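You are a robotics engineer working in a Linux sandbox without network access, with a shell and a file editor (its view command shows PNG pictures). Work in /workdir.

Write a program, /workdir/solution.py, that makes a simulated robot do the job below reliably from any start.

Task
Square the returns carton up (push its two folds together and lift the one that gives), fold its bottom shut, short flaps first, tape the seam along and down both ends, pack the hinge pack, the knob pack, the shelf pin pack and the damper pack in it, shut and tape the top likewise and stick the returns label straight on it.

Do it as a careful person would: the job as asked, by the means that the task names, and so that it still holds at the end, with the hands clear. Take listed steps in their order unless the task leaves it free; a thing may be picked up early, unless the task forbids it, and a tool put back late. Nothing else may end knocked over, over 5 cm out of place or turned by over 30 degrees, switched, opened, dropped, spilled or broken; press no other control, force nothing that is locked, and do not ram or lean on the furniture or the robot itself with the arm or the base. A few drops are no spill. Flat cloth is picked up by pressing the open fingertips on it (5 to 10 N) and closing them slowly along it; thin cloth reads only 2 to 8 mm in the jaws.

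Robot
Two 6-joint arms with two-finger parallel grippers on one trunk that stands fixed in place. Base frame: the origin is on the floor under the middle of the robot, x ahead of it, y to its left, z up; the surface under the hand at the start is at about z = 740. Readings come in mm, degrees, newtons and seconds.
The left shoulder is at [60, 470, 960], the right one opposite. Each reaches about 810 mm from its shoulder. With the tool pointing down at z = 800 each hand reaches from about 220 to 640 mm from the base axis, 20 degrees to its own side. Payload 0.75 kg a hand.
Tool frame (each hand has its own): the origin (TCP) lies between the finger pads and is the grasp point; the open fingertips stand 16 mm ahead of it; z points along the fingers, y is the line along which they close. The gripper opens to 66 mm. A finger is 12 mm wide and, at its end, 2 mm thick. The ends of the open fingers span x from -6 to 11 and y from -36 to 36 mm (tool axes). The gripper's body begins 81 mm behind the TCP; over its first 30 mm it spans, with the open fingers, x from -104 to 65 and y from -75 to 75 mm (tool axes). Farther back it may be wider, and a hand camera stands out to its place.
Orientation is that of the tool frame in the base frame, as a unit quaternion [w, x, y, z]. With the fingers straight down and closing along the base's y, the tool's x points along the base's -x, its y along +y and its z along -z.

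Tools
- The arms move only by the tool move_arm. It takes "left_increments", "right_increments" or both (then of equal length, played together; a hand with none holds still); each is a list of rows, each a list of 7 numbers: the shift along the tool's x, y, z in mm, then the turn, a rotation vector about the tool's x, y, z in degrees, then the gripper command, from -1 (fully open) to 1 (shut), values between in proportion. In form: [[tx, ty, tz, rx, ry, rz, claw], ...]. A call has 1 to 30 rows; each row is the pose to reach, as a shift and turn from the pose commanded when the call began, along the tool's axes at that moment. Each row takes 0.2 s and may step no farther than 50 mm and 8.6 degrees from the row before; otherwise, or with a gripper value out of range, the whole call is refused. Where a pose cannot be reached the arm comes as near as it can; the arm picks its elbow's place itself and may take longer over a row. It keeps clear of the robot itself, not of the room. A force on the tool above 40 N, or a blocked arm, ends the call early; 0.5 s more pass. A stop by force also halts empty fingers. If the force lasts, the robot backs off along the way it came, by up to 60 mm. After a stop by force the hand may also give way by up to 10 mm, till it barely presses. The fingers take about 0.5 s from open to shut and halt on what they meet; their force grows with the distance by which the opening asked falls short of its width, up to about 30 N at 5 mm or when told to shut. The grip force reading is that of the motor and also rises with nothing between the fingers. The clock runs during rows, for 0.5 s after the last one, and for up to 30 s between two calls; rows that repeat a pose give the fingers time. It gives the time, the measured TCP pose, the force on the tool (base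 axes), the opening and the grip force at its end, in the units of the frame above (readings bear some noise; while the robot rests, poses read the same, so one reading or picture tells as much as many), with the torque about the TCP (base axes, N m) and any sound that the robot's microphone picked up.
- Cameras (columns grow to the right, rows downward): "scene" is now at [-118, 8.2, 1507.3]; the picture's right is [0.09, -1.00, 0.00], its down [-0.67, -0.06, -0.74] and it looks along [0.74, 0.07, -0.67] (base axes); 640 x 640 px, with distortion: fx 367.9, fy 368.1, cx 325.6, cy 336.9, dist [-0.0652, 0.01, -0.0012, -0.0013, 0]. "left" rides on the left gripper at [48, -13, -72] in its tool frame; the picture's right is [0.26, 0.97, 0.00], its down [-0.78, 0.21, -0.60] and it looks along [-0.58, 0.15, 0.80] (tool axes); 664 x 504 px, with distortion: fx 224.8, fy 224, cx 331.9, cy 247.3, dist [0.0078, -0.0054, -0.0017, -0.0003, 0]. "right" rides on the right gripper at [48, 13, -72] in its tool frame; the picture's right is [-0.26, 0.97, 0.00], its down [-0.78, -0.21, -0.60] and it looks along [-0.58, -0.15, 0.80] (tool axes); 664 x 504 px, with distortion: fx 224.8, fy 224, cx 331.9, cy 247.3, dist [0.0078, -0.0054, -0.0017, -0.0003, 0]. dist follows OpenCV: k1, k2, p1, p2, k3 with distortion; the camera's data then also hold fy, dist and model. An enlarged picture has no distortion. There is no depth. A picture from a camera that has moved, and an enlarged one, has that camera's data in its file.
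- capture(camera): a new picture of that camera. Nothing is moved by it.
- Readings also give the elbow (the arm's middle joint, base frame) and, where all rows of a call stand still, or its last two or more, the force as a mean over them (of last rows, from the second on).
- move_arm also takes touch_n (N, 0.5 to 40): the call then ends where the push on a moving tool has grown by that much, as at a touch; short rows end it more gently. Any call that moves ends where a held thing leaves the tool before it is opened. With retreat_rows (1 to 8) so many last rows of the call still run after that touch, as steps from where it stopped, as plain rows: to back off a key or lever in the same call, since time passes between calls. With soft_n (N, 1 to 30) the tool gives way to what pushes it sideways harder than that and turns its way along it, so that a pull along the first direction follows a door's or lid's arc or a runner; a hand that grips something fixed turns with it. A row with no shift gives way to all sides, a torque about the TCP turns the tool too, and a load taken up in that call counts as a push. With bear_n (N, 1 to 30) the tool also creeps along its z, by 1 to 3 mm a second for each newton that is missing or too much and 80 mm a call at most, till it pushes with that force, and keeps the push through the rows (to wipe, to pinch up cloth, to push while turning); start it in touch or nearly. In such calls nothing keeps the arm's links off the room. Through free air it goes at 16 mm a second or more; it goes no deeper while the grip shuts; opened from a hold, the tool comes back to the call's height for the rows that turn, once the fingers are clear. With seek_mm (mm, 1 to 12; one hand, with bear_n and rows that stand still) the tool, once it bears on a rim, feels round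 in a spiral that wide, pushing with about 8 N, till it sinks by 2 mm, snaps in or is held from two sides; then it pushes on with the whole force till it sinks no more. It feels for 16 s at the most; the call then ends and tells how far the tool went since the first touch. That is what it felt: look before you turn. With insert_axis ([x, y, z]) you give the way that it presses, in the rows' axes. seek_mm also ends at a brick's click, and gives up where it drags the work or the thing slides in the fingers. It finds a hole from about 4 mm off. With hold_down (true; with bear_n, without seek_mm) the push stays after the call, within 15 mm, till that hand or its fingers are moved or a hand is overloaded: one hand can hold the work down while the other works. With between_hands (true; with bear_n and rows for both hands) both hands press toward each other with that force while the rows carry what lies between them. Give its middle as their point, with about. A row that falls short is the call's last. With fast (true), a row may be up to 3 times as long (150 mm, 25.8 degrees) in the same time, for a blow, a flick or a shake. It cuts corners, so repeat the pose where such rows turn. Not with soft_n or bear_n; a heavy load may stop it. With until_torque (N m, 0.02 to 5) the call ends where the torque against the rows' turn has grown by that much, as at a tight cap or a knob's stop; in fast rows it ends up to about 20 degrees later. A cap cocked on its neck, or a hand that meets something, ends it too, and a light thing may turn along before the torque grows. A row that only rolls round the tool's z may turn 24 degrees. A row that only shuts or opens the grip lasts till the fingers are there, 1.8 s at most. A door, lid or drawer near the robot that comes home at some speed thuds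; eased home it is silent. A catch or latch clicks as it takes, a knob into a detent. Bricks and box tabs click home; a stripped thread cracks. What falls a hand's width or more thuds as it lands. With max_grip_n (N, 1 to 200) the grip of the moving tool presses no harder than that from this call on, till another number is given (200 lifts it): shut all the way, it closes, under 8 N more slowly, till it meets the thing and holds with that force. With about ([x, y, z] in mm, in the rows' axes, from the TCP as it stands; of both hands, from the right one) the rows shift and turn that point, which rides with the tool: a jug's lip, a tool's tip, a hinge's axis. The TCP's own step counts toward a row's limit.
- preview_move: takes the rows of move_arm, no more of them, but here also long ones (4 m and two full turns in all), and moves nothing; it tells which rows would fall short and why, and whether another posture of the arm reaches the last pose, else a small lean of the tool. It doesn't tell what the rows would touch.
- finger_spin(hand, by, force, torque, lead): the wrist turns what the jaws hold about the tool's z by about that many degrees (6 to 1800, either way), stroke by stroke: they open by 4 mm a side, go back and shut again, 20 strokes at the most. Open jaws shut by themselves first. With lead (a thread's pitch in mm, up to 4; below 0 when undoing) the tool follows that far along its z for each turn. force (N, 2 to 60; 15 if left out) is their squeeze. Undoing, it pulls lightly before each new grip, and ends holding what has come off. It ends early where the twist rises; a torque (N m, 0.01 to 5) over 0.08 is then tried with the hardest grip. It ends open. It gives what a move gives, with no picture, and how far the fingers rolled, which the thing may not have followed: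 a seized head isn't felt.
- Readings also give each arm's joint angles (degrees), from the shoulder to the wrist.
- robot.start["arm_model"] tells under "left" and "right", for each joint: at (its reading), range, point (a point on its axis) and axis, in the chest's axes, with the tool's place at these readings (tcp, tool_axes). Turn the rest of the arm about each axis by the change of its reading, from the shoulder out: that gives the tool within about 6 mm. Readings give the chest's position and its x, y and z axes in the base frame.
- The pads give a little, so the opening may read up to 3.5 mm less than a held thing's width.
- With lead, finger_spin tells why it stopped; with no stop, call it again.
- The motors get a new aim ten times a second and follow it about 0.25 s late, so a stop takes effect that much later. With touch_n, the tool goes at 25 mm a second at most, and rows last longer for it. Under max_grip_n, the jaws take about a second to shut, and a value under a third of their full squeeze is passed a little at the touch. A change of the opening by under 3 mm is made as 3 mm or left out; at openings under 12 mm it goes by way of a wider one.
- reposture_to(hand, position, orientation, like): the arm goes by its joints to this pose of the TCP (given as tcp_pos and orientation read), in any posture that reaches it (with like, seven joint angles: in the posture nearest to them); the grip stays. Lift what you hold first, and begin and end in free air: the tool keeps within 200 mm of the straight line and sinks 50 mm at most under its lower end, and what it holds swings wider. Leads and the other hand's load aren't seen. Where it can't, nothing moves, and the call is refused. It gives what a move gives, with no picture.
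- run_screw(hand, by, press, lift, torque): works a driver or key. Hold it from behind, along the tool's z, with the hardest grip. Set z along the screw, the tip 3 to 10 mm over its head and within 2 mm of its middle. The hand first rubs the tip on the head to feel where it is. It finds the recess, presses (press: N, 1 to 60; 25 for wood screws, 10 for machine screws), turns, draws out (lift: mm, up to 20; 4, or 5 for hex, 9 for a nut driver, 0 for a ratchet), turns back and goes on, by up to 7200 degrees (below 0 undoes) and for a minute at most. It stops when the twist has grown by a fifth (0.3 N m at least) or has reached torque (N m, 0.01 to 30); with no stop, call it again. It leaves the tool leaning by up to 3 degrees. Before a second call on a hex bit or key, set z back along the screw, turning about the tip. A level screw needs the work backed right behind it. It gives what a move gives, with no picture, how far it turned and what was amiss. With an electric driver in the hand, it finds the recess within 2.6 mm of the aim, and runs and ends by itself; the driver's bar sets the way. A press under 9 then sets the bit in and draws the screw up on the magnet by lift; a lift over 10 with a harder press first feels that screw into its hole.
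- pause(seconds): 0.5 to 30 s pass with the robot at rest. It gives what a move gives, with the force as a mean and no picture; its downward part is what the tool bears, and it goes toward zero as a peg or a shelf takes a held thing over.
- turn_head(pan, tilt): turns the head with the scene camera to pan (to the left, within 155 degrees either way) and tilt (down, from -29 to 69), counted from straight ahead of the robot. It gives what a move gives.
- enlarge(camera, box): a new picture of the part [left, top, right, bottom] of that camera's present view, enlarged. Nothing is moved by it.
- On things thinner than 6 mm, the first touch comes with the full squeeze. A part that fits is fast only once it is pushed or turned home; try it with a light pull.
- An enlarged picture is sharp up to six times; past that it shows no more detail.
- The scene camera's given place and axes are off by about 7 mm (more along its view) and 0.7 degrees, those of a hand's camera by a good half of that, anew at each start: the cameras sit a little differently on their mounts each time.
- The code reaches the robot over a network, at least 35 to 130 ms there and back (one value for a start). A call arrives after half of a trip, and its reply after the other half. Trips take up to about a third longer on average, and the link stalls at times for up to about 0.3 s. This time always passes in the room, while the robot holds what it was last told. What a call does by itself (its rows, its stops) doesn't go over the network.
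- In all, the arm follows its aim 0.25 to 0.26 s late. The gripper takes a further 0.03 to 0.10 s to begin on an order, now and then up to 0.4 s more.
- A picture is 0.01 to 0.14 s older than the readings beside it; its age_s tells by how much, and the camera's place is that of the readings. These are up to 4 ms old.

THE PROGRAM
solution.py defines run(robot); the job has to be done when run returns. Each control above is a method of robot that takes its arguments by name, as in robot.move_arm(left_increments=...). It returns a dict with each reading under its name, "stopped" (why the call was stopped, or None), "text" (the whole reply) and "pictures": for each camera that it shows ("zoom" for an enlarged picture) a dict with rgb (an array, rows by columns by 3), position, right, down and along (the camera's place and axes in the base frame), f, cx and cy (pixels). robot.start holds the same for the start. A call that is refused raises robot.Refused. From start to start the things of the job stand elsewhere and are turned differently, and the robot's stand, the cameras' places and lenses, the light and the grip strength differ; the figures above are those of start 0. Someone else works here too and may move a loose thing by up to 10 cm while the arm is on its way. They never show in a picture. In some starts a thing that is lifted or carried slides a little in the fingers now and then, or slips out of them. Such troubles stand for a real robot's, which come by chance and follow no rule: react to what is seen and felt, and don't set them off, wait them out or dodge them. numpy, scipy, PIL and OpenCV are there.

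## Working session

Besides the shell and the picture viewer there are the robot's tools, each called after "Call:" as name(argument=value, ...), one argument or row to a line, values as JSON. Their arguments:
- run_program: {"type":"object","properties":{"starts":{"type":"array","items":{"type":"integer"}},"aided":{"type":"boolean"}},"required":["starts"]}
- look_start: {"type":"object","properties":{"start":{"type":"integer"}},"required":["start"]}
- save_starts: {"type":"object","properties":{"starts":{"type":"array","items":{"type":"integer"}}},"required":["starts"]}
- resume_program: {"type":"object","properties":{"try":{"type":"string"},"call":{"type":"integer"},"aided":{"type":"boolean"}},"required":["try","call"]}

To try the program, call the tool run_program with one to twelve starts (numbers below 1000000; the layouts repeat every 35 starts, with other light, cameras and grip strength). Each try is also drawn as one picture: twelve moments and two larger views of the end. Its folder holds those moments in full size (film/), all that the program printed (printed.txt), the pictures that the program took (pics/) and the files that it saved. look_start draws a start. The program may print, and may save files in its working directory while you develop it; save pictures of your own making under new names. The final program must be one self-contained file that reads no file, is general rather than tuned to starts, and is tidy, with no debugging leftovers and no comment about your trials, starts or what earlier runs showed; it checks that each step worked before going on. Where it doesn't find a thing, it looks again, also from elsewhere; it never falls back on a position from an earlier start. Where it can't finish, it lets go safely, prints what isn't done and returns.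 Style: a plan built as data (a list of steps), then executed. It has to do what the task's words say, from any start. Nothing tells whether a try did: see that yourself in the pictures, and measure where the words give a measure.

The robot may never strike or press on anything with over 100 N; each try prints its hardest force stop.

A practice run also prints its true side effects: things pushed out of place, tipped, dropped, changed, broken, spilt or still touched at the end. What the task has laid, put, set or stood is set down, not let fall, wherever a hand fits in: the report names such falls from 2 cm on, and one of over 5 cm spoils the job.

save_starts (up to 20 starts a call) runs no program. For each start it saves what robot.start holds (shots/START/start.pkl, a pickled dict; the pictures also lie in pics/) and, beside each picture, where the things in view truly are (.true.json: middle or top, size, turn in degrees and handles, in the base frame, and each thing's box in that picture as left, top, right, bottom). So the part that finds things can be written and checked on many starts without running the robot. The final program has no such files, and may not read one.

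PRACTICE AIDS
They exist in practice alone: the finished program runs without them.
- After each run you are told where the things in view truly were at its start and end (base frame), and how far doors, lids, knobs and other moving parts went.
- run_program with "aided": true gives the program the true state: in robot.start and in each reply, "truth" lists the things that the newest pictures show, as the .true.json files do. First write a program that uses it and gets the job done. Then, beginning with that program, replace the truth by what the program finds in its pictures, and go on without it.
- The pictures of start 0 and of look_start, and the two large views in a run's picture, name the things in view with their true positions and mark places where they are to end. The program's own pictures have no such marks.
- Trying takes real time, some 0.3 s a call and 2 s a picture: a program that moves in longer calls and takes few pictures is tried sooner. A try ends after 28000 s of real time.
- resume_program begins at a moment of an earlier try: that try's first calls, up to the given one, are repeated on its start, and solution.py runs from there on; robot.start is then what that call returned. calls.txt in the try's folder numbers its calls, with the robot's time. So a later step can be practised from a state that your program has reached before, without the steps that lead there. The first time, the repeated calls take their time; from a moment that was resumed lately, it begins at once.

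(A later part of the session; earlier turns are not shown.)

```bash
cd /workdir && cat prog/00_geometry.py prog/20_vision.py prog/30_things.py
```

```text
"""Erects, tapes, packs, closes and labels a returns carton with two soft arms.

Lengths are in mm, angles in degrees and forces in N; places are in the base
frame unless a name says otherwise.  The job is the list of steps in PLAN, at
the end of the file.
"""
from contextlib import suppress
from functools import partial
from itertools import chain, product

import cv2
import numpy as np
from scipy.ndimage import binary_fill_holes
from scipy.optimize import least_squares
from scipy.spatial.transform import Rotation


class Trouble(Exception):
    """A step did not have the effect that it should have."""


class Unreachable(Trouble):
    """An arm cannot take a pose, or finds no clear way to it."""


# ------------------------------------------------------------------ geometry

X, Y, Z = np.eye(3)
TABLE = 740.0
CUBE = np.array([(x, y, z) for x in (-.5, .5) for y in (-.5, .5) for z in (-.5, .5)])


def vec(*numbers):
    return np.array(numbers, float)


def norm(v):
    return np.linalg.norm(v, axis=-1)


def unit(v):
    return np.asarray(v, float) / norm(v)


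def sin(degrees):
    return np.sin(np.radians(degrees))


def cos(degrees):
    return np.cos(np.radians(degrees))


def angle_of(x, y):
    return np.degrees(np.arctan2(y, x))


def wrap(degrees, period=360):
    return (degrees + period / 2) % period - period / 2


def turn(rotation_vector):
    """Rotation matrix of a rotation vector."""
    return cv2.Rodrigues(np.radians(np.asarray(rotation_vector, float)))[0]


def turn_of(matrix):
    """Rotation vector of a rotation matrix."""
    return np.degrees(Rotation.from_matrix(matrix).as_rotvec())


def axes(z, x=None, y=None):
    """Rotation matrix with this z axis, and its x or y axis as near as can be to the one given."""
    z = unit(z)
    x = unit(np.cross(np.cross(z, x) if y is None else y, z))
    return np.column_stack([x, np.cross(z, x), z])


class Pose:
    """A place p and a rotation R.  pose @ other chains poses, pose @ points maps points."""

    def __init__(self, p=(0, 0, 0), R=np.eye(3)):
        self.p, self.R = np.array(p, float), np.array(R, float)

    def __matmul__(self, other):
        if isinstance(other, Pose):
            return Pose(self @ other.p, self.R @ other.R)
        return self.p + np.asarray(other, float) @ self.R.T

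    def __add__(self, shift):
        return Pose(self.p + shift, self.R)

    def __sub__(self, shift):
        return Pose(self.p - shift, self.R)

    @property
    def inverse(self):
        return Pose(-self.p @ self.R, self.R.T)

    @property
    def yaw(self):
        return angle_of(*self.R[:2, 0])

    def nudged(self, change):
        """Shifted by change[:3] and turned by change[3:], in its own axes."""
        return self @ Pose(change[:3], turn(change[3:]))

    def slid(self, change):
        """Shifted by change[:2] over the table and turned by change[2] about the vertical."""
        return Pose(self.p + (change[0], change[1], 0), turn(change[2] * Z) @ self.R)

    def swung(self, rotation_vector, about):
        """Turned about an axis through the point `about`."""
        R = turn(rotation_vector)
        return Pose(about + R @ (self.p - about), R @ self.R)

    def toward(self, other, share):
        return Pose(self.p + share * (other.p - self.p), self.R @ turn(share * turn_of(self.R.T @ other.R)))


def placing(point, at, R):
    """The pose with rotation R that brings its own `point` to the place `at`."""
    return Pose(np.asarray(at, float) - R @ np.asarray(point, float), R)


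def apart(one, other, period=360):
    """How far two poses on the table differ: the shift, plus 1 mm for each degree of turn."""
    return norm((one.p - other.p)[:2]) + abs(wrap(one.yaw - other.yaw, period))


def block(centre, size):
    """Corners of a box."""
    return np.asarray(centre, float) + CUBE * size


def drum(centre, radius, height, sides=24):
    """Corners of a prism that stands for an upright cylinder."""
    around = np.arange(sides) * 360 / sides
    rim = radius * np.column_stack([cos(around), sin(around), 0 * around])
    return np.asarray(centre, float) + np.vstack([rim - Z * height / 2, rim + Z * height / 2])


def box_distance(box, points):
    """Signed distance of points from a box, given as (pose of its middle, size)."""
    pose, size = box
    beyond = np.abs((points - pose.p) @ pose.R) - np.asarray(size) / 2
    return norm(np.maximum(beyond, 0)) + np.minimum(beyond.max(-1), 0)


def gap_to(boxes, points):
    return min((box_distance(box, points).min() for box in boxes), default=np.inf)
# -------------------------------------------------------------------- vision

COLOURS = {  # hue from, hue to, saturation from, saturation to; after white balance
    "card": (24, 38, .23, .6), "tape": (22, 35, .57, 1), "brown": (20, 38, .23, 1), "warm": (-12, 36, .36, 1),
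    "yellow": (37, 50, .4, 1), "red": (-12, 14, .36, 1), "green": (115, 150, .22, 1), "blue": (205, 226, .32, 1),
}


class View:
    """A picture with its camera.  Shapes are lists of convex solids, each an array of corners."""

    def __init__(self, picture, balance=None):
        frame = np.column_stack([picture["right"], picture["down"], picture["along"]])
        self.told = self.pose = Pose(picture["position"], Rotation.from_matrix(frame).as_matrix())
        self.lens = np.array([[picture["f"], 0, picture["cx"]],
                              [0, picture.get("fy", picture["f"]), picture["cy"]], [0, 0, 1]])
        self.distortion = np.array(picture.get("dist", np.zeros(5)), float)
        self.rgb = picture["rgb"]
        self.balance = self.grey() if balance is None else balance
        even = cv2.GaussianBlur((self.rgb / self.balance / 255).astype(np.float32), (0, 0), .7)
        self.hue, self.saturation, self.value = cv2.split(cv2.cvtColor(even, cv2.COLOR_RGB2HSV))
        self.masks = {}

    def grey(self):
        """The camera's colour cast, from the many grey pixels."""
        pixels = self.rgb.reshape(-1, 3)[::7].astype(float)
        level = pixels.mean(1)
        plain = (level > 60) & (pixels.max(1) < 250) & (np.ptp(pixels, axis=1) < .3 * level)
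        return np.median(pixels[plain] / level[plain, None], axis=0) if plain.sum() > 100 else np.ones(3)

    def mask(self, colour):
        """From 0 to 1 for each pixel: how far it has this colour."""
        if colour not in self.masks:
            if colour == "dark":
                found = (self.value < .27) & (self.saturation < .3) | (self.value < .1)
            elif colour == "white":
                table = self.pixels([(x, y, TABLE) for x in range(280, 620, 15) for y in range(-600, 330, 15)])
                value = self.sample(self.value * (self.saturation < .15), table)
                found = (self.saturation < .2) & (self.value > 1.2 * np.median(np.r_[value[value > .28], .5]))
                found = binary_fill_holes(found)
            else:
                first, last, pale, deep = COLOURS[colour]
                found = (((self.hue - first) % 360 < last - first) & (self.value > .1)
                         & (self.saturation > pale) & (self.saturation <= deep))
            self.masks[colour] = cv2.GaussianBlur(found.astype(np.float32), (0, 0), .8)
        return self.masks[colour]

    def pixels(self, points):
        seen = (np.asarray(points, float) - self.pose.p) @ self.pose.R
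        depth = np.maximum(seen[..., 2], 5)
        x, y = seen[..., 0] / depth, seen[..., 1] / depth
        k1, k2, p1, p2, _ = self.distortion
        r2 = np.minimum(x * x + y * y, 3.5)
        gain = 1 + k1 * r2 + k2 * r2 ** 2
        bent = np.stack([x * gain + 2 * p1 * x * y + p2 * (r2 + 2 * x * x),
                         y * gain + p1 * (r2 + 2 * y * y) + 2 * p2 * x * y], -1)
        return bent * self.lens.diagonal()[:2] + self.lens[:2, 2]

    def on_level(self, pixels, z):
        """Where the rays through these pixels meet the level z."""
        flat = cv2.undistortPoints(np.asarray(pixels, float).reshape(-1, 1, 2), self.lens, self.distortion)[:, 0]
        rays = np.column_stack([flat, np.ones(len(flat))]) @ self.pose.R.T
        return self.pose.p + rays * (z - self.pose.p[2]) / np.minimum(rays[:, 2:], -1e-3)

    @staticmethod
    def sample(image, pixels, outside=0.0):
        grid = np.clip(pixels, -1e4, 1e4).astype(np.float32).reshape(-1, pixels.shape[-2], 2)
        values = cv2.remap(image, grid[..., 0], grid[..., 1], cv2.INTER_LINEAR, borderValue=outside)
        return values.reshape(pixels.shape[:-1])

    def silhouette(self, shape):
        image = np.zeros(self.value.shape, np.uint8)
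        for solid in shape:
            corners = np.round(np.clip(self.pixels(solid), -5000, 5000) * 8).astype(np.int32)
            cv2.fillConvexPoly(image, cv2.convexHull(corners), 1, shift=3)
        return image > 0

    def outline(self, shape, step):
        """Points on a shape's outline: (the two corners they lie between, share, pixel, outward normal)."""
        corners = np.vstack(shape)
        at, depth = self.pixels(corners), (corners - self.pose.p) @ self.pose.R[:, 2]
        hulls, rows, first = [], [], 0
        for owner, solid in enumerate(shape):
            hull = first + cv2.convexHull(at[first:first + len(solid)].astype(np.float32), returnPoints=False).ravel()
            hulls.append(hull)
            first += len(solid)
            for a, b in zip(hull, np.roll(hull, -1)):
                count = min(int(norm(at[a] - at[b]) / step + .5), 60) if depth[hull].min() > 15 else 0
                rows += [(a, b, owner, (k + .5) / count) for k in range(count)]
        rows = np.array(rows).reshape(-1, 4)
        ends, owners, share = rows[:, :2].astype(int), rows[:, 2], rows[:, 3:]
        pixel = self.pixels(corners[ends[:, 0]] * (1 - share) + corners[ends[:, 1]] * share)
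        edge = at[ends[:, 1]] - at[ends[:, 0]]
        normal = edge[:, ::-1] * (1, -1) / norm(edge)[:, None]
        free = np.all((pixel > 3) & (pixel < np.array(self.value.shape[::-1]) - 4), axis=1)
        slot = 7 * self.lens[0, 0] / depth[ends].mean(1)[:, None]
        for owner, hull in enumerate(hulls):
            side = np.roll(at[hull], -1, 0) - at[hull]
            for beyond in (.5, slot):
                ray = (pixel + normal * beyond)[:, None] - at[hull]
                free &= (owners == owner) | np.any(ray[..., 0] * side[:, 1] >= ray[..., 1] * side[:, 0], axis=1)
        return ends[free], share[free], pixel[free], normal[free]

    def match(self, shape, colour, reach, step=6):
        """A shape's outline points, moved to the nearest edge of the colour; hidden ones are left out."""
        ends, share, pixel, normal = self.outline(shape, step)
        if not len(pixel):
            return ends, share, pixel, normal
        offsets = np.arange(-reach - 3, reach + 4.)
        line = pixel[:, None] + normal[:, None] * offsets[:, None]
        inside = self.sample(self.mask(colour), line)
        hidden = self.sample(self.mask("dark"), line + 4 * normal[:, None], 1.0)
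        edge = (inside[:, 1:-6] > .5) & (inside[:, 3:-4] >= .5) & (inside[:, 4:-3] < .5) & (inside[:, 7:] < .5)
        row, column = np.arange(len(pixel)), np.argmin(np.where(edge, np.abs(offsets[3:-4] + .5), 1e9), axis=1)
        good = edge[row, column] & ((hidden[row, column + 3] < .3) | (colour == "white"))
        before, after = inside[row, column + 3], inside[row, column + 4]
        offset = offsets[column + 3] + (before - .5) / np.maximum(before - after, 1e-3)
        return ends[good], share[good], (pixel + normal * offset[:, None])[good], normal[good]

    def misfit(self, shape, match):
        """Distances in pixels between a shape's outline and the edges matched to it."""
        ends, share, pixel, normal = match
        corners = np.vstack(shape)
        return ((self.pixels(corners[ends[:, 0]] * (1 - share) + corners[ends[:, 1]] * share) - pixel) * normal).sum(1)

    def agreement(self, shape, colour):
        """From 0 to 1: how well a shape covers the patch of its colour, as far as the arms don't hide it."""
        inside = self.silhouette(shape)
        reach = int(np.sqrt(inside.sum()) / 4) + 1
        around = (cv2.dilate(inside.astype(np.uint8), np.ones((reach, reach))) > 0) & (self.mask("dark") < .5)
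        seen = self.mask(colour) > .5
        return (inside & seen).sum() / max(((inside | seen) & around).sum(), inside.sum() / 2, 1)

    def shows(self, colour, points):
        """For each point, whether the picture has this colour there."""
        return self.sample(self.mask(colour), self.pixels(points)) > .5

    def blobs(self, colour, convex=False):
        """Patches of a colour with their holes filled, the largest first."""
        found = cv2.morphologyEx((self.mask(colour) > .5).astype(np.uint8), cv2.MORPH_CLOSE, np.ones((3, 3)))
        outlines = cv2.findContours(found, cv2.RETR_EXTERNAL, cv2.CHAIN_APPROX_SIMPLE)[0]
        outlines = sorted(map(cv2.convexHull, outlines) if convex else outlines, key=cv2.contourArea, reverse=True)
        return [cv2.drawContours(np.zeros_like(found), [outline], 0, 1, -1) > 0
                for outline in outlines[:12] if cv2.contourArea(outline) > 60]


def fit_outlines(sights, spread, reaches=(16, 10, 6, 3), start=None):
    """Finds the numbers x for which the shapes lie on the edges that the pictures show.

    sights(x) lists (view, shape, colour) and may also move the views' cameras;
    spread tells how far from 0 each number is expected to be.
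    Gives x, the number of edge points that fit, and how uncertain each number is.
    """
    spread = np.asarray(spread, float)
    x = np.zeros(len(spread)) if start is None else start
    for reach in reaches:
        matches = [view.match(shape, colour, reach) for view, shape, colour in sights(x)]
        scale = reach / 3

        def errors(trial):
            gaps = [view.misfit(shape, match) for (view, shape, _), match in zip(sights(trial), matches)]
            gaps = np.concatenate(gaps) / scale
            return np.r_[np.sign(gaps) * np.sqrt(np.log1p(gaps ** 2)), trial / spread]

        result = least_squares(errors, x, x_scale=spread, max_nfev=6, method="trf")
        x = result.x
    doubt = np.sqrt(np.linalg.inv(result.jac.T @ result.jac).diagonal())
    return x, int(np.sum(np.abs(result.fun[:-len(x)]) < 1)), doubt


def moved(pose, shape):
    return [pose @ solid for solid in shape]


def find_on_table(view, shape, colour, rest, yaws, seed=None, anchor=(0, 0, 0), sign=None, last=None, sure=.6):
    """The pose of a thing that lies as `rest` does, but anywhere on the table; None if it isn't seen.

    Each patch of the colour `seed` is tried as the place of the thing's point `anchor`.
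    sign(view, pose) has to hold for the pose that is found.  `last` is where the thing was last seen;
    anywhere else, shape and patch have to overlap by the share `sure`.
    """
    def refined(guess, wide):
        return guess.slid(fit_outlines(lambda x: [(view, moved(guess.slid(x), shape), colour)], (40, 40, 30),
                                       (wide, wide, wide // 2, 4, 3))[0])

    if last:
        pose = refined(last, 30)
        if view.agreement(moved(pose, shape), colour) > .86:
            return pose
        last = pose if apart(pose, last, 180) < 35 else last
    dark, best = view.mask("dark") > .5, (.6, None)
    patches = view.blobs(colour, convex=len(shape) == 1)
    for blob in view.blobs(seed) if seed else patches:
        place = view.on_level(np.argwhere(blob).mean(0)[::-1], (rest @ anchor)[2])[0]
        if not (100 < place[0] < 800 and -900 < place[1] < 700):
            continue
        guesses = [placing(anchor, place, turn(yaw * Z) @ rest.R) for yaw in yaws] + [last] * bool(last)
        shadows = [view.silhouette(moved(guess, shape)) for guess in guesses]
        if not .15 < blob.sum() / max(shadows[0].sum(), 1) < 2.5:
            continue

        def overlap(shadow):
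            seen = np.any([blob] + [p for p in patches if (p & shadow).sum() > .5 * p.sum()], axis=0)
            return (shadow & seen).sum() / ((shadow | seen).sum() - .7 * (shadow & dark & ~seen).sum())

        pose = refined(guesses[np.argmax([overlap(shadow) for shadow in shadows])],
                       int(np.clip(np.sqrt(blob.sum()) / 5, 6, 40)))
        score = overlap(view.silhouette(moved(pose, shape)))
        if (score > best[0] and (score > sure or last and apart(pose, last, 180) < 15)
                and (not sign or sign(view, pose))):
            best = score, pose
    return best[1]
# -------------------------------------------------------------------- things

LENGTH, WIDTH, HEIGHT, CARD, FLAP = 240.0, 170.0, 101.0, 3.6, 86.5  # of the carton, inside
END, SIDE, TOP = vec(LENGTH, WIDTH, HEIGHT) / 2 + CARD  # its outer faces, from its middle
FLAT = 2.0  # the angle between the walls of the flat carton
LYING = axes(-X, x=-Y)  # on a long wall, with its bottom toward the robot

PACKS = {  # colour, size
    "hinge pack": ("blue", vec(95, 55, 38)),
    "knob pack": ("green", vec(80, 50, 36)),
    "shelf pin pack": ("yellow", vec(65, 45, 30)),
    "damper pack": ("red", vec(75, 45, 32)),
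}

# The gun's frame: origin in the roller's middle, x from the handle to the nose, z along the roller.
ROLLER, ROLL = 12.0, 54.3  # radii
ROLL_AT, HANDLE_AT, HANDLE = vec(-105, 58.3, 0), vec(-230, 31.5, 0), vec(129.4, 20.4, 30.6)
GUN_SHAPE = [np.vstack([block(HANDLE_AT, HANDLE - 5 * (1 - e)) for e in np.eye(3)]), drum(ROLL_AT, ROLL, 48)]
GUN_REDS = [GUN_SHAPE[0], drum(ROLL_AT + 24 * Z, 37, 1)]  # the handle and the roll's core
GUN_LEVEL = TABLE + 29

LABEL = vec(114, 76, .4)  # its x runs from the free end into the feeder
LABEL_SHAPE = [block((0, 0, 0), LABEL)]
LABEL_LEVEL = TABLE + 75

FINGER = np.array([(-1.4, 0, 15.2), (8, 0, 15.2), (-1.4, 2, 15.2), (8, 2, 15.2),
                   (-14.3, 3.2, -22), (12, 3.2, -22), (-10, 17.6, -22), (15.8, 17.6, -22)]) + Y * OPEN / 2

FURNITURE = {
    "table": [(Pose((600, 0, TABLE - 100)), (1200, 2400, 200))],
    "stand": [(Pose((-117, 0, 773)), (600, 1240, 116))] + [(Pose((40, y, 880)), (190, 170, 200)) for y in (470, -470)],
}


class Carton:
    """The carton as it lies or stands on the table.

    Its frame has the origin in the middle, x along the long walls and z toward the end that is worked on.
    `corner` is the angle between its walls.  `upper` holds the angles of the flaps at that end, going
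    round from the one at -y, and `lower` that of all the others; a flap's angle is 90 when it is shut.
    """

    def __init__(self, pose, corner=90.0, upper=0.0, lower=0.0):
        self.corner, self.upper, self.lower = corner, upper + np.zeros(4), lower
        self.lying = bool(pose.R[2, 2] < .5)
        height = CARD + WIDTH / 2 * sin(corner) if self.lying else HEIGHT / 2 + (CARD if lower else FLAP) - .8
        self.pose = Pose((*pose.p[:2], TABLE + height), pose.R)

    def but(self, **changes):
        return Carton(**{**dict(pose=self.pose, corner=self.corner, upper=self.upper, lower=self.lower), **changes})

    def changed(self, change):
        return Carton(self.pose.slid(change[:3]), self.corner + change[3], self.upper + change[4:], self.lower)

    @property
    def plates(self):
        """Walls and flaps as boxes."""
        slant = vec(cos(self.corner), sin(self.corner), 0)
        folds = [(a * LENGTH * X + b * WIDTH * slant) / 2 for a, b in ((-1, -1), (1, -1), (1, 1), (-1, 1))]
        plates = []
        for k, (start, end) in enumerate(zip(folds, folds[1:] + folds[:1])):
            wall = self.pose @ Pose((start + end) / 2, turn(angle_of(*(end - start)[:2]) * Z)) @ Pose(-Y * CARD / 2)
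            length, height = norm(end - start), HEIGHT - 2 * CARD * (k % 2)
            plates.append((wall, (length, CARD, height)))
            for up, fold in ((1, self.upper[k]), (-1, self.lower)):
                hinge = wall @ Pose(up * Z * height / 2, turn(-up * fold * X))
                plates.append((hinge @ Pose(up * Z * FLAP / 2), (length - 6, CARD, FLAP)))
        return plates

    @property
    def shape(self):
        return [pose @ (CUBE * size) for pose, size in self.plates]

    def fitted(self, views):
        """The carton nearest to this one that has the outline which the views show."""
        flaps = np.where(self.lying | (self.upper > 85), .5, 20)
        spread = np.r_[25, 25, 12, .2 if self.corner < 5 else 12 if self.lying else 5, flaps]
        return self.changed(fit_outlines(lambda x: [(view, self.changed(x).shape, "brown") for view in views],
                                         spread, (24, 14, 7, 3))[0])

    def sought(self, view):
        """A carton like this one, wherever in the view it is; None if there is none."""
        pose = find_on_table(view, moved(self.pose.inverse, self.shape), "brown", self.pose, range(-80, 81, 10))
        return pose and self.but(pose=pose)


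def has_handle(view, gun):
    return view.shows("warm", gun @ [HANDLE_AT + (x, 0, 8) for x in range(-50, 51, 10)]).mean() > .5


def lies_on_feeder(view, label):
    return view.sample(view.value, view.pixels(label @ [(10, -49, 0), (10, 49, 0), (71, 0, 0)]), 1.0).max() < .42


LOOKS = {  # how find_on_table knows each thing
    **{name: dict(shape=[block((0, 0, 0), size)], colour=colour, rest=Pose(Z * (TABLE + size[2] / 2)),
                  yaws=range(0, 180, 15)) for name, (colour, size) in PACKS.items()},
    "tape gun": dict(shape=GUN_SHAPE, colour="warm", rest=Pose(Z * GUN_LEVEL), yaws=range(0, 360, 8),
                     seed="tape", anchor=ROLL_AT, sign=has_handle),
    "label": dict(shape=LABEL_SHAPE, colour="white", rest=Pose(Z * LABEL_LEVEL), yaws=range(-75, 76, 15),
                  sign=lies_on_feeder),
}

BULKS = {  # boxes (middle, size) that cover each thing, in its own frame
    "tape gun": [(ROLL_AT, (104, 52, 54)), (ROLL_AT, (52, 104, 54)), (ROLL_AT, (82, 82, 54)),
                 (HANDLE_AT, HANDLE), ((-25, 12, 0), (80, 52, 54))],
    "label": [((26, 0, -37.5), (122, 122, 76)), ((0, 0, -3), (116, 80, 8))],
    **{name: [((0, 0, 0), size)] for name, (_, size) in PACKS.items()},
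}

LOADS = {  # for each thing that is carried: its weight, where that acts, and balls (x, y, z, radius) that cover it
    "tape gun": (4, vec(-120, 50, 0), np.array(
        [(0, 0, z, 15) for z in (-15, 0, 15)] + [(-30, 15, z, 22) for z in (-9, 9)]
        + [(*(ROLL_AT + 28 * vec(cos(a), sin(a), 0)), 30) for a in range(0, 360, 60)]
        + [(x, 33, 0, 19) for x in range(-280, -160, 28)])),
    "label": (0, vec(0, 0, 0), np.array([(x, y, z, 8) for x, z in ((-48, 0), (-8, -30), (30, -66))
                                         for y in (-32, 32)])),
    **{name: (1.2, vec(0, 0, 0), np.array([(*(size * (x, y, z)), 0) for x in (-.5, 0, .5) for y in (-.5, 0, .5)
                                           for z in (-.5, .5)])) for name, (_, size) in PACKS.items()},
}
```

```bash
cd /workdir && cat prog/40_rig.py prog/60_carry.py
```

```text
# ----------------------------------------------------------------- the robot

class Rig:
    """Moves the two arms through true poses and takes pictures with true camera poses."""

    def __init__(self, robot):
        self.robot = robot
        self.arms = {hand: Arm(hand) for hand in HANDS}
        self.left, self.right = self.arms["left"], self.arms["right"]
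        self.obstacles = dict(FURNITURE)
        self.head_error = np.zeros(6)
        self.overview = None  # the last whole view of the scene camera
        self.last_view = None
        self.reserve = 10  # how far planned work keeps the joints from their stops
        self.heard = ""  # the sounds since this was last emptied
        self.chance = np.random.default_rng(0)
        self.read(robot.start)
        for arm in self.arms.values():
            arm.goal = arm.aim = arm.joints

    def call(self, control, **arguments):
        reply = getattr(self.robot, control)(**arguments)
        self.read(reply)
        self.heard += str(reply.get("heard", ""))
        return reply

    def read(self, reply):
        if "left_tcp_pos" not in reply:
            return
        self.readings = {key: value for key, value in reply.items() if key != "pictures"}
        for hand, arm in self.arms.items():
            rough = np.delete(reply[hand + "_joint angles"], 2)
            rotation = Rotation.from_quat(np.roll(reply[hand + "_orientation"], -1))
            told = Pose(reply[hand + "_tcp_pos"], rotation.as_matrix())
            finer = [q for q in arm.nominal_postures(told) if np.abs(q - rough).max() < .5]
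            arm.joints = (finer[0] + rough) / 2 if finer else rough

    def width(self, hand):
        return self.readings[hand + "_gripper_width"]

    # Moving

    def relax(self, hand):
        """Aims an arm at where it is, so that it presses on nothing and its aim is known exactly."""
        arm = self.arms[hand]
        arm.goal, arm.effort, arm.drift = arm.joints, np.zeros(6), np.zeros(6)
        arm.aim = arm.joints - arm.lag(arm.joints, arm.drift)
        pose = arm.nominal(arm.aim)
        try:
            self.call("reposture_to", hand=hand, position=pose.p.tolist(), like=np.insert(arm.aim, 2, 0).tolist(),
                      orientation=np.roll(Rotation.from_matrix(pose.R).as_quat(), 1).tolist())
        except self.robot.Refused:
            arm.aim = arm.joints

    def play(self, rows, opening=None, **options):
        """Sends rows of motor aims to the arms, whose fingers go evenly to `opening` meanwhile.

        Raises Trouble if the robot stops short.
        """
        arguments = {}
        for hand, aims in rows.items():
            arm = self.arms[hand]
            steps = [arm.nominal(arm.aim).inverse @ arm.nominal(aim) for aim in aims]
            widths = np.linspace(arm.opening, arm.opening if opening is None else opening, len(aims) + 1)[1:]
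            arm.opening = widths[-1]
            arguments[hand + "_increments"] = [np.r_[step.p, turn_of(step.R), 1 - 2 * width / OPEN].tolist()
                                               for step, width in zip(steps, widths)]
        reply = self.call("move_arm", **arguments, **options)
        reason = reply["stopped"] or next((key for key in reply if "out of reach" in key), None)
        for hand, aims in rows.items():
            self.arms[hand].aim = aims[-1]
        if reason:
            for hand in HANDS:
                self.relax(hand)
            raise Trouble(f"a move ended early ({reason})")

    def move(self, speed=150, dwell=0, opening=None, **paths):
        """Takes one or both hands through waypoints, in step with each other.

        A waypoint is a Pose or a Press, reached on a straight line, or a posture, reached by the joints.
        """
        paths = {hand: path if isinstance(path, list) else [path] for hand, path in paths.items()}
        states = {hand: [np.r_[self.arms[hand].goal, self.arms[hand].effort]] for hand in paths}
        for k in range(max(map(len, paths.values()))):
            legs = {hand: self.leg(self.arms[hand], states[hand][-1], path[min(k, len(path) - 1)])
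                    for hand, path in paths.items()}
            shares = np.linspace(0, 1, max(map(len, legs.values())))[1:]
            for hand, leg in legs.items():
                states[hand] += list(resample(leg, np.linspace(0, 1, len(leg)), shares))
        states = {hand: np.array(way) for hand, way in states.items()}
        clock = np.r_[0, np.cumsum(np.max([self.rows_for(self.arms[hand], way, speed)
                                           for hand, way in states.items()], axis=0))]
        calls = int(clock[-1] / (26 - dwell)) + 1
        for k in range(calls):
            times = clock[-1] / calls * (k + eased(clock[-1] / calls))
            rows = {hand: [self.aim_for(self.arms[hand], state) for state in resample(way, clock, times)]
                    for hand, way in states.items()}
            self.play({hand: aims + aims[-1:] * dwell * (k == calls - 1) for hand, aims in rows.items()}, opening)

    @staticmethod
    def leg(arm, state, waypoint):
        """Postures and pressing torques, side by side, from a state to a waypoint."""
        if isinstance(waypoint, np.ndarray):
            way = np.linspace(state[:6], waypoint, int(np.abs(waypoint - state[:6]).max() / 2) + 2)
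        else:
            way = arm.track(state[:6], [waypoint])
        effort = arm.torques(way[-1], waypoint.force, waypoint.at) if isinstance(waypoint, Press) else np.zeros(6)
        return np.hstack([way, np.linspace(state[6:], effort, len(way))])

    @staticmethod
    def rows_for(arm, states, speed):
        """How many rows of 0.2 s each step between states is to take."""
        aims = states[:, :6] + states[:, 6:] / STIFFNESS
        places, _, links = arm.chain(aims)
        turned = norm(turn_of(links[-1][:-1].transpose(0, 2, 1) @ links[-1][1:]))
        return np.max([norm(np.diff(places[-1], axis=0)) / min(speed / 5, 32), turned / min(speed / 12, 6.2),
                       np.abs(np.diff(aims, axis=0)).max(1) / 12], axis=0) + 1e-6

    @staticmethod
    def aim_for(arm, state):
        """The motor aim that brings the joints to a state against weight and friction."""
        arm.drift = np.clip(arm.drift + np.clip((state[:6] - arm.goal) / .15, -1.2, 1.2), -1, 1)
        arm.goal, arm.effort = state[:6], state[6:]
        aim = arm.goal - arm.lag(arm.goal, arm.drift) + arm.effort / STIFFNESS
        return np.clip(aim, LIMITS[:, 0] + .5, LIMITS[:, 1] - .5)

    def grip(self, force=200, **openings):
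        """Sets the opening of one or both hands."""
        if all((self.arms[hand].opening, self.arms[hand].squeeze) == (openings[hand], force) for hand in openings):
            return
        for hand, opening in openings.items():
            self.arms[hand].opening, self.arms[hand].squeeze = opening, force
        self.play({hand: [self.arms[hand].aim] * 3 for hand in openings}, max_grip_n=force)

    # Keeping clear

    def clearance(self, hand, postures, ignore=(), opening=None, carried=None):
        """For each posture, the least distance of the arm from the obstacles and from the other arm."""
        centres, radii = self.arms[hand].balls(postures, opening, carried)
        gaps = [box_distance(box, centres) for name, boxes in self.obstacles.items() if name not in ignore
                for box in boxes]
        for other in self.arms.values():
            if other.name != hand and other.name not in ignore:
                others, other_radii = other.balls(other.goal)
                gaps.append((norm(centres[:, :, None] - others[0]) - other_radii).min(-1) - 10)
        return (np.min(gaps, axis=0) - radii).min(-1)

    def way_is_clear(self, hand, corners, margin=28):
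        """Whether a way through postures keeps a margin, or near its ends as much as they have."""
        way = np.vstack([np.linspace(a, b, int(np.abs(b - a).max() / 3) + 2) for a, b in zip(corners, corners[1:])])
        centres = self.arms[hand].balls(way)[0]
        gone = np.r_[0, np.cumsum(norm(np.diff(centres, axis=0)).max(1))]
        gaps = self.clearance(hand, way)
        needed = np.minimum(gaps[0] - 2 + .1 * gone, gaps[-1] - 2 + .1 * (gone[-1] - gone))
        return np.all(gaps > np.minimum(needed, margin))

    def route(self, hand, end):
        """Postures that lead an arm clear of everything to the posture `end`."""
        arm = self.arms[hand]

        def raised(q, height, back):
            pose = arm.pose_at(q)
            above = arm.postures(pose + height * (Z - back * pose.R[:, 2]))
            near = [p for p in above if np.abs(p - q).max() < 70]
            return near[0] if near else np.clip(q - vec(0, height / 8, 0, 0, 0, 0), *(LIMITS + (4, -4)).T)

        start = arm.goal
        vias = [[]] + [[raised(start, height, first), raised(end, height, last)]
                       for height, first, last in product((50, 100, 170, 250), (0, .4), (0, .4))]
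        for spread in np.repeat((10, 20, 30, 45), 100):
            pair = [q + spread * self.chance.normal((-.4, -.6, 0, 0, 0, 0), (.8, .7, .7, 1, 1, 1))
                    for q in (start, end)]
            vias.append([np.clip(q, *(LIMITS + (4, -4)).T) for q in pair])
        for via in vias:
            if self.way_is_clear(hand, [start, *via, end]):
                return [*via, end]
        raise Unreachable(f"the {hand} arm has no clear way to {arm.pose_at(end).p.round()}")

    def posture_for(self, hand, poses):
        """A posture at the first pose from which the arm can go on through the others."""
        arm = self.arms[hand]
        for q in sorted(arm.postures(poses[0]), key=lambda q: abs(q[3]) + .3 * np.abs(q - arm.goal).max()):
            try:
                arm.track(q, poses[1:])
                return q
            except Unreachable:
                continue
        raise Unreachable(f"the {hand} hand cannot work at {poses[-1].p.round()}")

    def room_for(self, hand, poses, ignore=(), opening=None, carried=None):
        """The least distance from the obstacles of a hand that follows these poses; very low if it cannot."""
        arm = self.arms[hand]
        if not all(arm.postures(pose, self.reserve) for pose in poses[::-1]):
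            return -np.inf
        try:
            way = arm.track(self.posture_for(hand, poses), poses[1:])
        except Unreachable:
            return -np.inf
        if len(way) > 1 and np.abs(way[:, 4]).min() < 7:  # the wrist would be straight, where it spins
            return -np.inf
        return self.clearance(hand, way, HANDS + tuple(ignore), opening, carried).min()

    def travel(self, hand, goal, then=(), opening=None):
        """Takes a hand through free air to a posture, or to a pose from which it can follow `then`."""
        arm = self.arms[hand]
        end = goal if isinstance(goal, np.ndarray) else self.posture_for(hand, [goal, *then])
        other = self.arms[other_hand(hand)]
        if not other.effort.any() and self.clearance(hand, end, ignore=self.obstacles)[0] < 10:
            self.move(speed=200, **{other.name: self.route(other.name, REST)})
        if np.abs(end - arm.goal).max() > .05 or opening not in (None, arm.opening):
            self.move(speed=200, opening=opening, **{hand: self.route(hand, end)})

    def rest(self):
        """Takes both arms out of the scene camera's way."""
        for hand in HANDS:
            self.travel(hand, REST)

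    # Looking

    def look(self, camera="scene", at=None, span=500):
        """A new view; with `at`, of the scene camera enlarged to show `span` mm around that place."""
        if at is None:
            view = View(self.call("capture", camera=camera)["pictures"][camera])
        else:
            whole = self.overview
            size = len(whole.value)
            half = min(span / 2 * whole.lens[0, 0] / (whole.pose.inverse @ at)[2], size / 2)
            middle = np.clip(whole.pixels(at), half, size - half)
            box = [int(edge) for edge in np.r_[middle - half, middle + half]]
            view = View(self.call("enlarge", camera=camera, box=box)["pictures"]["zoom"], whole.balance)
        if camera == "scene":
            view.pose = view.told.nudged(self.head_error)
            self.overview = view if at is None else self.overview
        elif self.arms[camera].camera:
            view.pose = self.arms[camera].pose @ self.arms[camera].camera
        self.last_view = view
        return view


def resample(rows, times, new_times):
    return np.column_stack([np.interp(new_times, times, column) for column in np.transpose(rows)])


def eased(rows):
    """Shares of a way that takes this many rows at full speed, with a gentle start and stop."""
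    speeds = np.r_[.5, np.ones(int(np.ceil(max(rows - 1.3, 0)))), .55, .25]
    return np.cumsum(speeds) / speeds.sum()
# ------------------------------------------------------------ carrying packs

ENDS = {"left": -1, "right": 1}  # the end of the carton at which each hand works
PILES = {  # for each pack: where it goes along the carton, and the pack under it
    "hinge pack": (-46, None), "knob pack": (55, None),
    "shelf pin pack": (-40, "hinge pack"), "damper pack": (53, "knob pack"),
}
PACK_GRIP = 15
RAIL_ROOM = np.array([(x, y, -98, 23) for x in (-16, 16) for y in (-55, 55)])  # kept free around the jaws' rail


def both(rig, way, **options):
    """Moves both hands at once; way(end) gives the waypoints for the hand at that end."""
    rig.move(**{hand: way(end) for hand, end in ENDS.items()}, **options)


def take_stations(job, way):
    """Brings each hand through free air to the first of its waypoints at the carton."""
    for hand, end in ENDS.items():
        first, *rest = way(end)
        job.rig.travel(hand, first, rest)
    job.check_carton()


def leaning(degrees):
    """A tool that points down and by so much toward +x, with its housing on the upper side."""
    return turn(-degrees * Y) @ np.diag([-1., 1, -1])


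def in_order(cost, *choices):
    """All combinations of the choices, the cheapest first."""
    return sorted(product(*choices), key=lambda choice: cost(*choice))


def pack_opening(name):
    """How far the fingers open to take or leave a pack."""
    return min(PACKS[name][1][1] + 16, OPEN)


def feel_level(rig, hand, pose):
    """By how much the fingertips are higher than in this pose when they rest on what is under them."""
    for depth in (2.5, 5, 7.5, 10):
        rig.move(speed=60, dwell=1, **{hand: pose - depth * Z})
        height = (rig.arms[hand].pose @ TIP - pose @ TIP)[2]
        if height > 1.8 - depth:
            return height
    raise Trouble(f"the {hand} hand feels nothing under it")


def drag(rig, opening, force, height=50, **ways):
    """Slides a thing over the table under the fingertips of one or both hands; each goes from one pose to another."""
    for hand in sorted(set(HANDS) - set(ways)):
        rig.travel(hand, REST)
    slides, exits = {}, {}
    for hand, (touch, end) in ways.items():
        rig.travel(hand, touch + height * Z, [touch, end], opening=opening)
        rig.move(**{hand: touch + 10 * Z})
        level = feel_level(rig, hand, touch) * Z
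        pull = force * (.4 * (end.p - touch.p) / max(norm(end.p - touch.p), 20) - Z)
        slides[hand] = [Press(touch + level, -force * Z), Press(end + level, pull)]
        exits[hand] = [end + level, end + (height + 10) * Z]
    rig.move(speed=70, **slides)
    rig.move(speed=100, **exits)


class Lift:
    """A way for a hand to take a pack: the tool's pose in the pack's frame, and the pose it comes from."""

    def __init__(self, job, hand, name, hold, above):
        self.job, self.hand, self.name, self.hold, self.above = job, hand, name, hold, above

    def room(self, poses):
        balls = LOADS[self.name][2]
        return self.job.rig.room_for(self.hand, poses, [self.name], pack_opening(self.name),
                                     np.c_[self.hold.inverse @ balls[:, :3], balls[:, 3]])


def lifts(job, hand, name):
    """The ways for a hand to take a pack, the plainest first."""
    place, size = job.places[name], PACKS[name][1]
    for flip, lean, offset, slant in in_order(
            lambda flip, lean, offset, slant: abs(lean - 5) + 1.5 * abs(offset) + 9 * slant,
            (0, 180), (-30, -15, 0, 8, 16, 24, 32, 42), (0, -10, 10, -20, 20), (0, 1)):
        hold = placing(3 * X, (offset, 0, size[2] / 2 - 7), turn(flip * Z) @ leaning(lean))
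        grasp = place @ hold
        lift = Lift(job, hand, name, hold, grasp + 25 * Z - 60 * grasp.R[:, 2] if slant else grasp + 60 * Z)
        if (job.rig.room_for(hand, [lift.above, grasp], [name], pack_opening(name), RAIL_ROOM) > 3
                and lift.room([grasp + 5 * Z, lift.above]) > 3):
            yield lift


def plan_carry(job, hand, name, goals, height, tilts=(0,)):
    """The plainest way for a hand to take a pack and set it down, from a height, on one of the goals."""
    for lift in lifts(job, hand, name):
        for goal in (goal.slid((0, 0, flip)) for goal in goals for flip in (0, 180)):
            down = goal @ lift.hold
            for over in (down.swung(-tilt * X, goal.p) + (height + tilt) * Z for tilt in tilts):
                if lift.room([over, down + 30 * Z, down + 8 * Z]) > 6:
                    return lift, goal, over
    return None


def carry(job, lift, goal, over):
    """Takes a pack and sets it down; gives its height, as it may lie on its side."""
    rig, hand, name, hold = job.rig, lift.hand, lift.name, lift.hold
    arm, before, sides = rig.arms[hand], job.places[name], PACKS[name][1][1:]
    rig.travel(other_hand(hand), REST)
    rig.travel(hand, lift.above, [before @ hold], opening=pack_opening(name))
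    now = job.find(name, rig.look(hand))
    if apart(before, now, 180) > 16 or apart(arm.target, lift.above) > 1:
        raise Trouble(f"the {name} has been moved")
    rig.move(speed=90, dwell=1, **{hand: before @ hold + (now.p - before.p)})
    rig.grip(PACK_GRIP, **{hand: 0})
    width = rig.width(hand)
    if np.abs(sides - width).min() > 6:
        raise Trouble(f"the fingers have missed the {name}")
    job.note_held(hand, name, hold)
    rig.move(speed=100, **{hand: [arm.target + 8 * Z, lift.above]})
    rig.travel(hand, over, [goal @ hold + 30 * Z, goal @ hold])
    if rig.width(hand) < width - 12:
        raise Trouble(f"the {name} has slipped out")
    set_down(job, hand, goal)
    return max(sides, key=lambda side: abs(side - width))


def set_down(job, hand, goal):
    """Lowers the held pack on to its goal, lets go and rises again."""
    rig, (name, hold) = job.rig, job.held[hand]
    over, down = rig.arms[hand].target, goal @ hold
    rig.move(speed=110, dwell=1, **{hand: [down + 30 * Z, down + 2 * Z]})
    job.note_empty(hand)
    rig.grip(**{hand: pack_opening(name)})
    job.note(name, goal)
    rig.move(**{hand: [down + 30 * Z, over]})


def footprint(name, pose):
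    """Points all over a pack that lies in this pose."""
    return pose @ LOADS[name][2][:, :3]


def work_area(job):
    """The room that the carton and the low parts of the hands will need."""
    return [(job.spots["bench"] + TABLE * Z, (290, 225, 200)), (job.spots["taping"] + TABLE * Z, (310, 240, 200)),
            (job.spots["turning"] @ Pose((100, 0, TABLE)), (560, 380, 200))]


def others_than(job, name):
    """The boxes of everything on and beside the table but this thing."""
    return [box for key, boxes in job.rig.obstacles.items() if key not in (name, "table", *job.packed) for box in boxes]


def free_places(job, name, xs, ys, yaws, area=()):
    """Poses for a pack that are well clear of all else, and outside an area."""
    others = others_than(job, name)
    places = (Pose((x, y, TABLE + PACKS[name][1][2] / 2), turn(yaw * Z)) for y, x, yaw in product(ys, xs, yaws))
    return [pose for pose in places
            if gap_to(area, footprint(name, pose)) > 6 and gap_to(others, footprint(name, pose)) > 17]


def plan_drag(job, name):
    """A way to slide a pack that cannot be gripped toward the left arm: the hand, and its first and last pose."""
    rig, place, others = job.rig, job.places[name], others_than(job, name)
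    outline, top = footprint(name, place), place.p + (PACKS[name][1][2] / 2 + 3) * Z

    def touching(hand, aside, lean, shift=0 * X):
        heading = angle_of(*(top - rig.arms[hand].shoulder)[:2]) + aside
        return placing(TIP, top + shift, turn(heading * Z) @ leaning(lean))

    touches = [(hand, aside, lean) for aside, hand, lean in product((0, 35, -35), HANDS, (30, 40, 15, 0, 45, 50))
               if rig.room_for(hand, [touching(hand, aside, lean) + up * Z for up in (50, 0)], [name], 22) > 5]
    shifts = [length * vec(cos(way), sin(way), 0) for length in (35, 60, 120, 180, 240) for way in range(0, 360, 12)]
    toward = vec(390, 200) + job.again * rig.chance.normal(size=2) * 50

    def cost(shift):
        return norm((top + shift)[:2] - toward) + norm(shift) / 3 - 2 * min(gap_to(others, outline + shift), 45)

    for shift in sorted(shifts, key=cost)[:60]:
        if gap_to(others, np.vstack([outline + shift * k / 8 for k in range(1, 9)])) < min(gap_to(others, outline), 8):
            continue
        for hand, aside, lean in touches:
            touch = touching(hand, aside, lean, -4 * unit(shift))
            end = touching(hand, aside, min(lean, 40), shift - 4 * unit(shift))
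            if rig.room_for(hand, [touch + 50 * Z, touch, end, end + 60 * Z], [name], 22) > 5:
                return hand, touch, end
    return None


def park(job, names):
    """Carries one of these packs out of the work area, makes room for it there, or brings it nearer to the left arm."""
    ready = [name for name in names if next(lifts(job, "left", name), None)]
    neighbours = [name for name in PACKS if name not in (*names, *job.parked, *job.packed)
                  and (ready or gap_to(job.rig.obstacles[name], footprint(names[0], job.places[names[0]])) < 30)]
    for name in ready + neighbours:
        goals = free_places(job, name, range(295, 520, 15), range(305, 140, -15), (-90, -45, 0), work_area(job))
        way = plan_carry(job, "left", name, goals, 60)
        if way:
            carry(job, *way)
            job.parked.add(name)
            return job.find(name, job.rig.look("left"))
    for name in names:
        goals = free_places(job, name, range(280, 420, 20), range(120, -1, -20), (20, 55, 90))
        way = plan_carry(job, "right", name, [goal for goal in goals if apart(goal, job.places[name], 1) > 50], 60)
        if way:
            carry(job, *way)
            return job.find(name, job.rig.look("right"))
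        way = plan_drag(job, name)
        if way:
            hand, touch, end = way
            drag(job.rig, 22, 8, **{hand: (touch, end)})
            job.note(name, job.places[name] + (end @ TIP - touch @ TIP))
            return job.find(name, job.rig.look(hand))
    raise Unreachable(f"there is no way to move the {names[0]} aside")


def make_room(job):
    """Moves the packs that lie where the carton is to go, or where they could not be fetched from then."""
    for _ in range(4 * len(PACKS)):
        job.rig.rest()
        view, carton = job.rig.look("scene", *TABLE_PARTS[0]), job.carton
        for name in PACKS:
            job.find(name, view)
        job.note_carton(Carton(job.spots["bench"], lower=90))
        names = [name for name in PACKS if gap_to(work_area(job), footprint(name, job.places[name])) < 0
                 or name not in job.parked and not next(lifts(job, "left", name), None)]
        job.note_carton(carton)
        if not names:
            return
        park(job, sorted(names, key=lambda name: -job.places[name].p[1]))
    raise Trouble("packs still lie in the way")


def is_in_carton(job, name):
    """Looks into the carton with the left hand's camera."""
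    rig, pose = job.rig, job.carton.pose
    rig.travel("left", pose @ Pose((-10, 0, 195), leaning(35) @ turn(180 * Z)), opening=OPEN)
    view = rig.look("left")
    return view.mask(PACKS[name][0])[view.silhouette([pose @ block((0, 0, 0), (LENGTH, WIDTH, HEIGHT))])].sum() > 400


def pack(job, name):
    """Sets a pack down in the carton, on its floor or on another pack."""
    (along, under), height = PILES[name], PACKS[name][1][2]
    seat = Pose((along, 0, 5 - HEIGHT / 2 + job.pile_heights.get(under, 0) + height / 2))
    if not (job.again and is_in_carton(job, name)):
        for _ in range(3):
            carton = job.note_carton(job.see_carton().but(upper=0))  # its outline does not tell how the flaps lean
            way = plan_carry(job, "left", name, [carton.pose @ seat], 178 - seat.p[2], tilts=(0, 12, 24))
            if way:
                break
            park(job, [name])
        else:
            raise Unreachable(f"there is no way to put the {name} in the carton")
        height = carry(job, *way)
        if not is_in_carton(job, name):
            raise Trouble(f"the {name} is not to be seen in the carton")
    job.packed[name], job.pile_heights[name] = seat, height
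```

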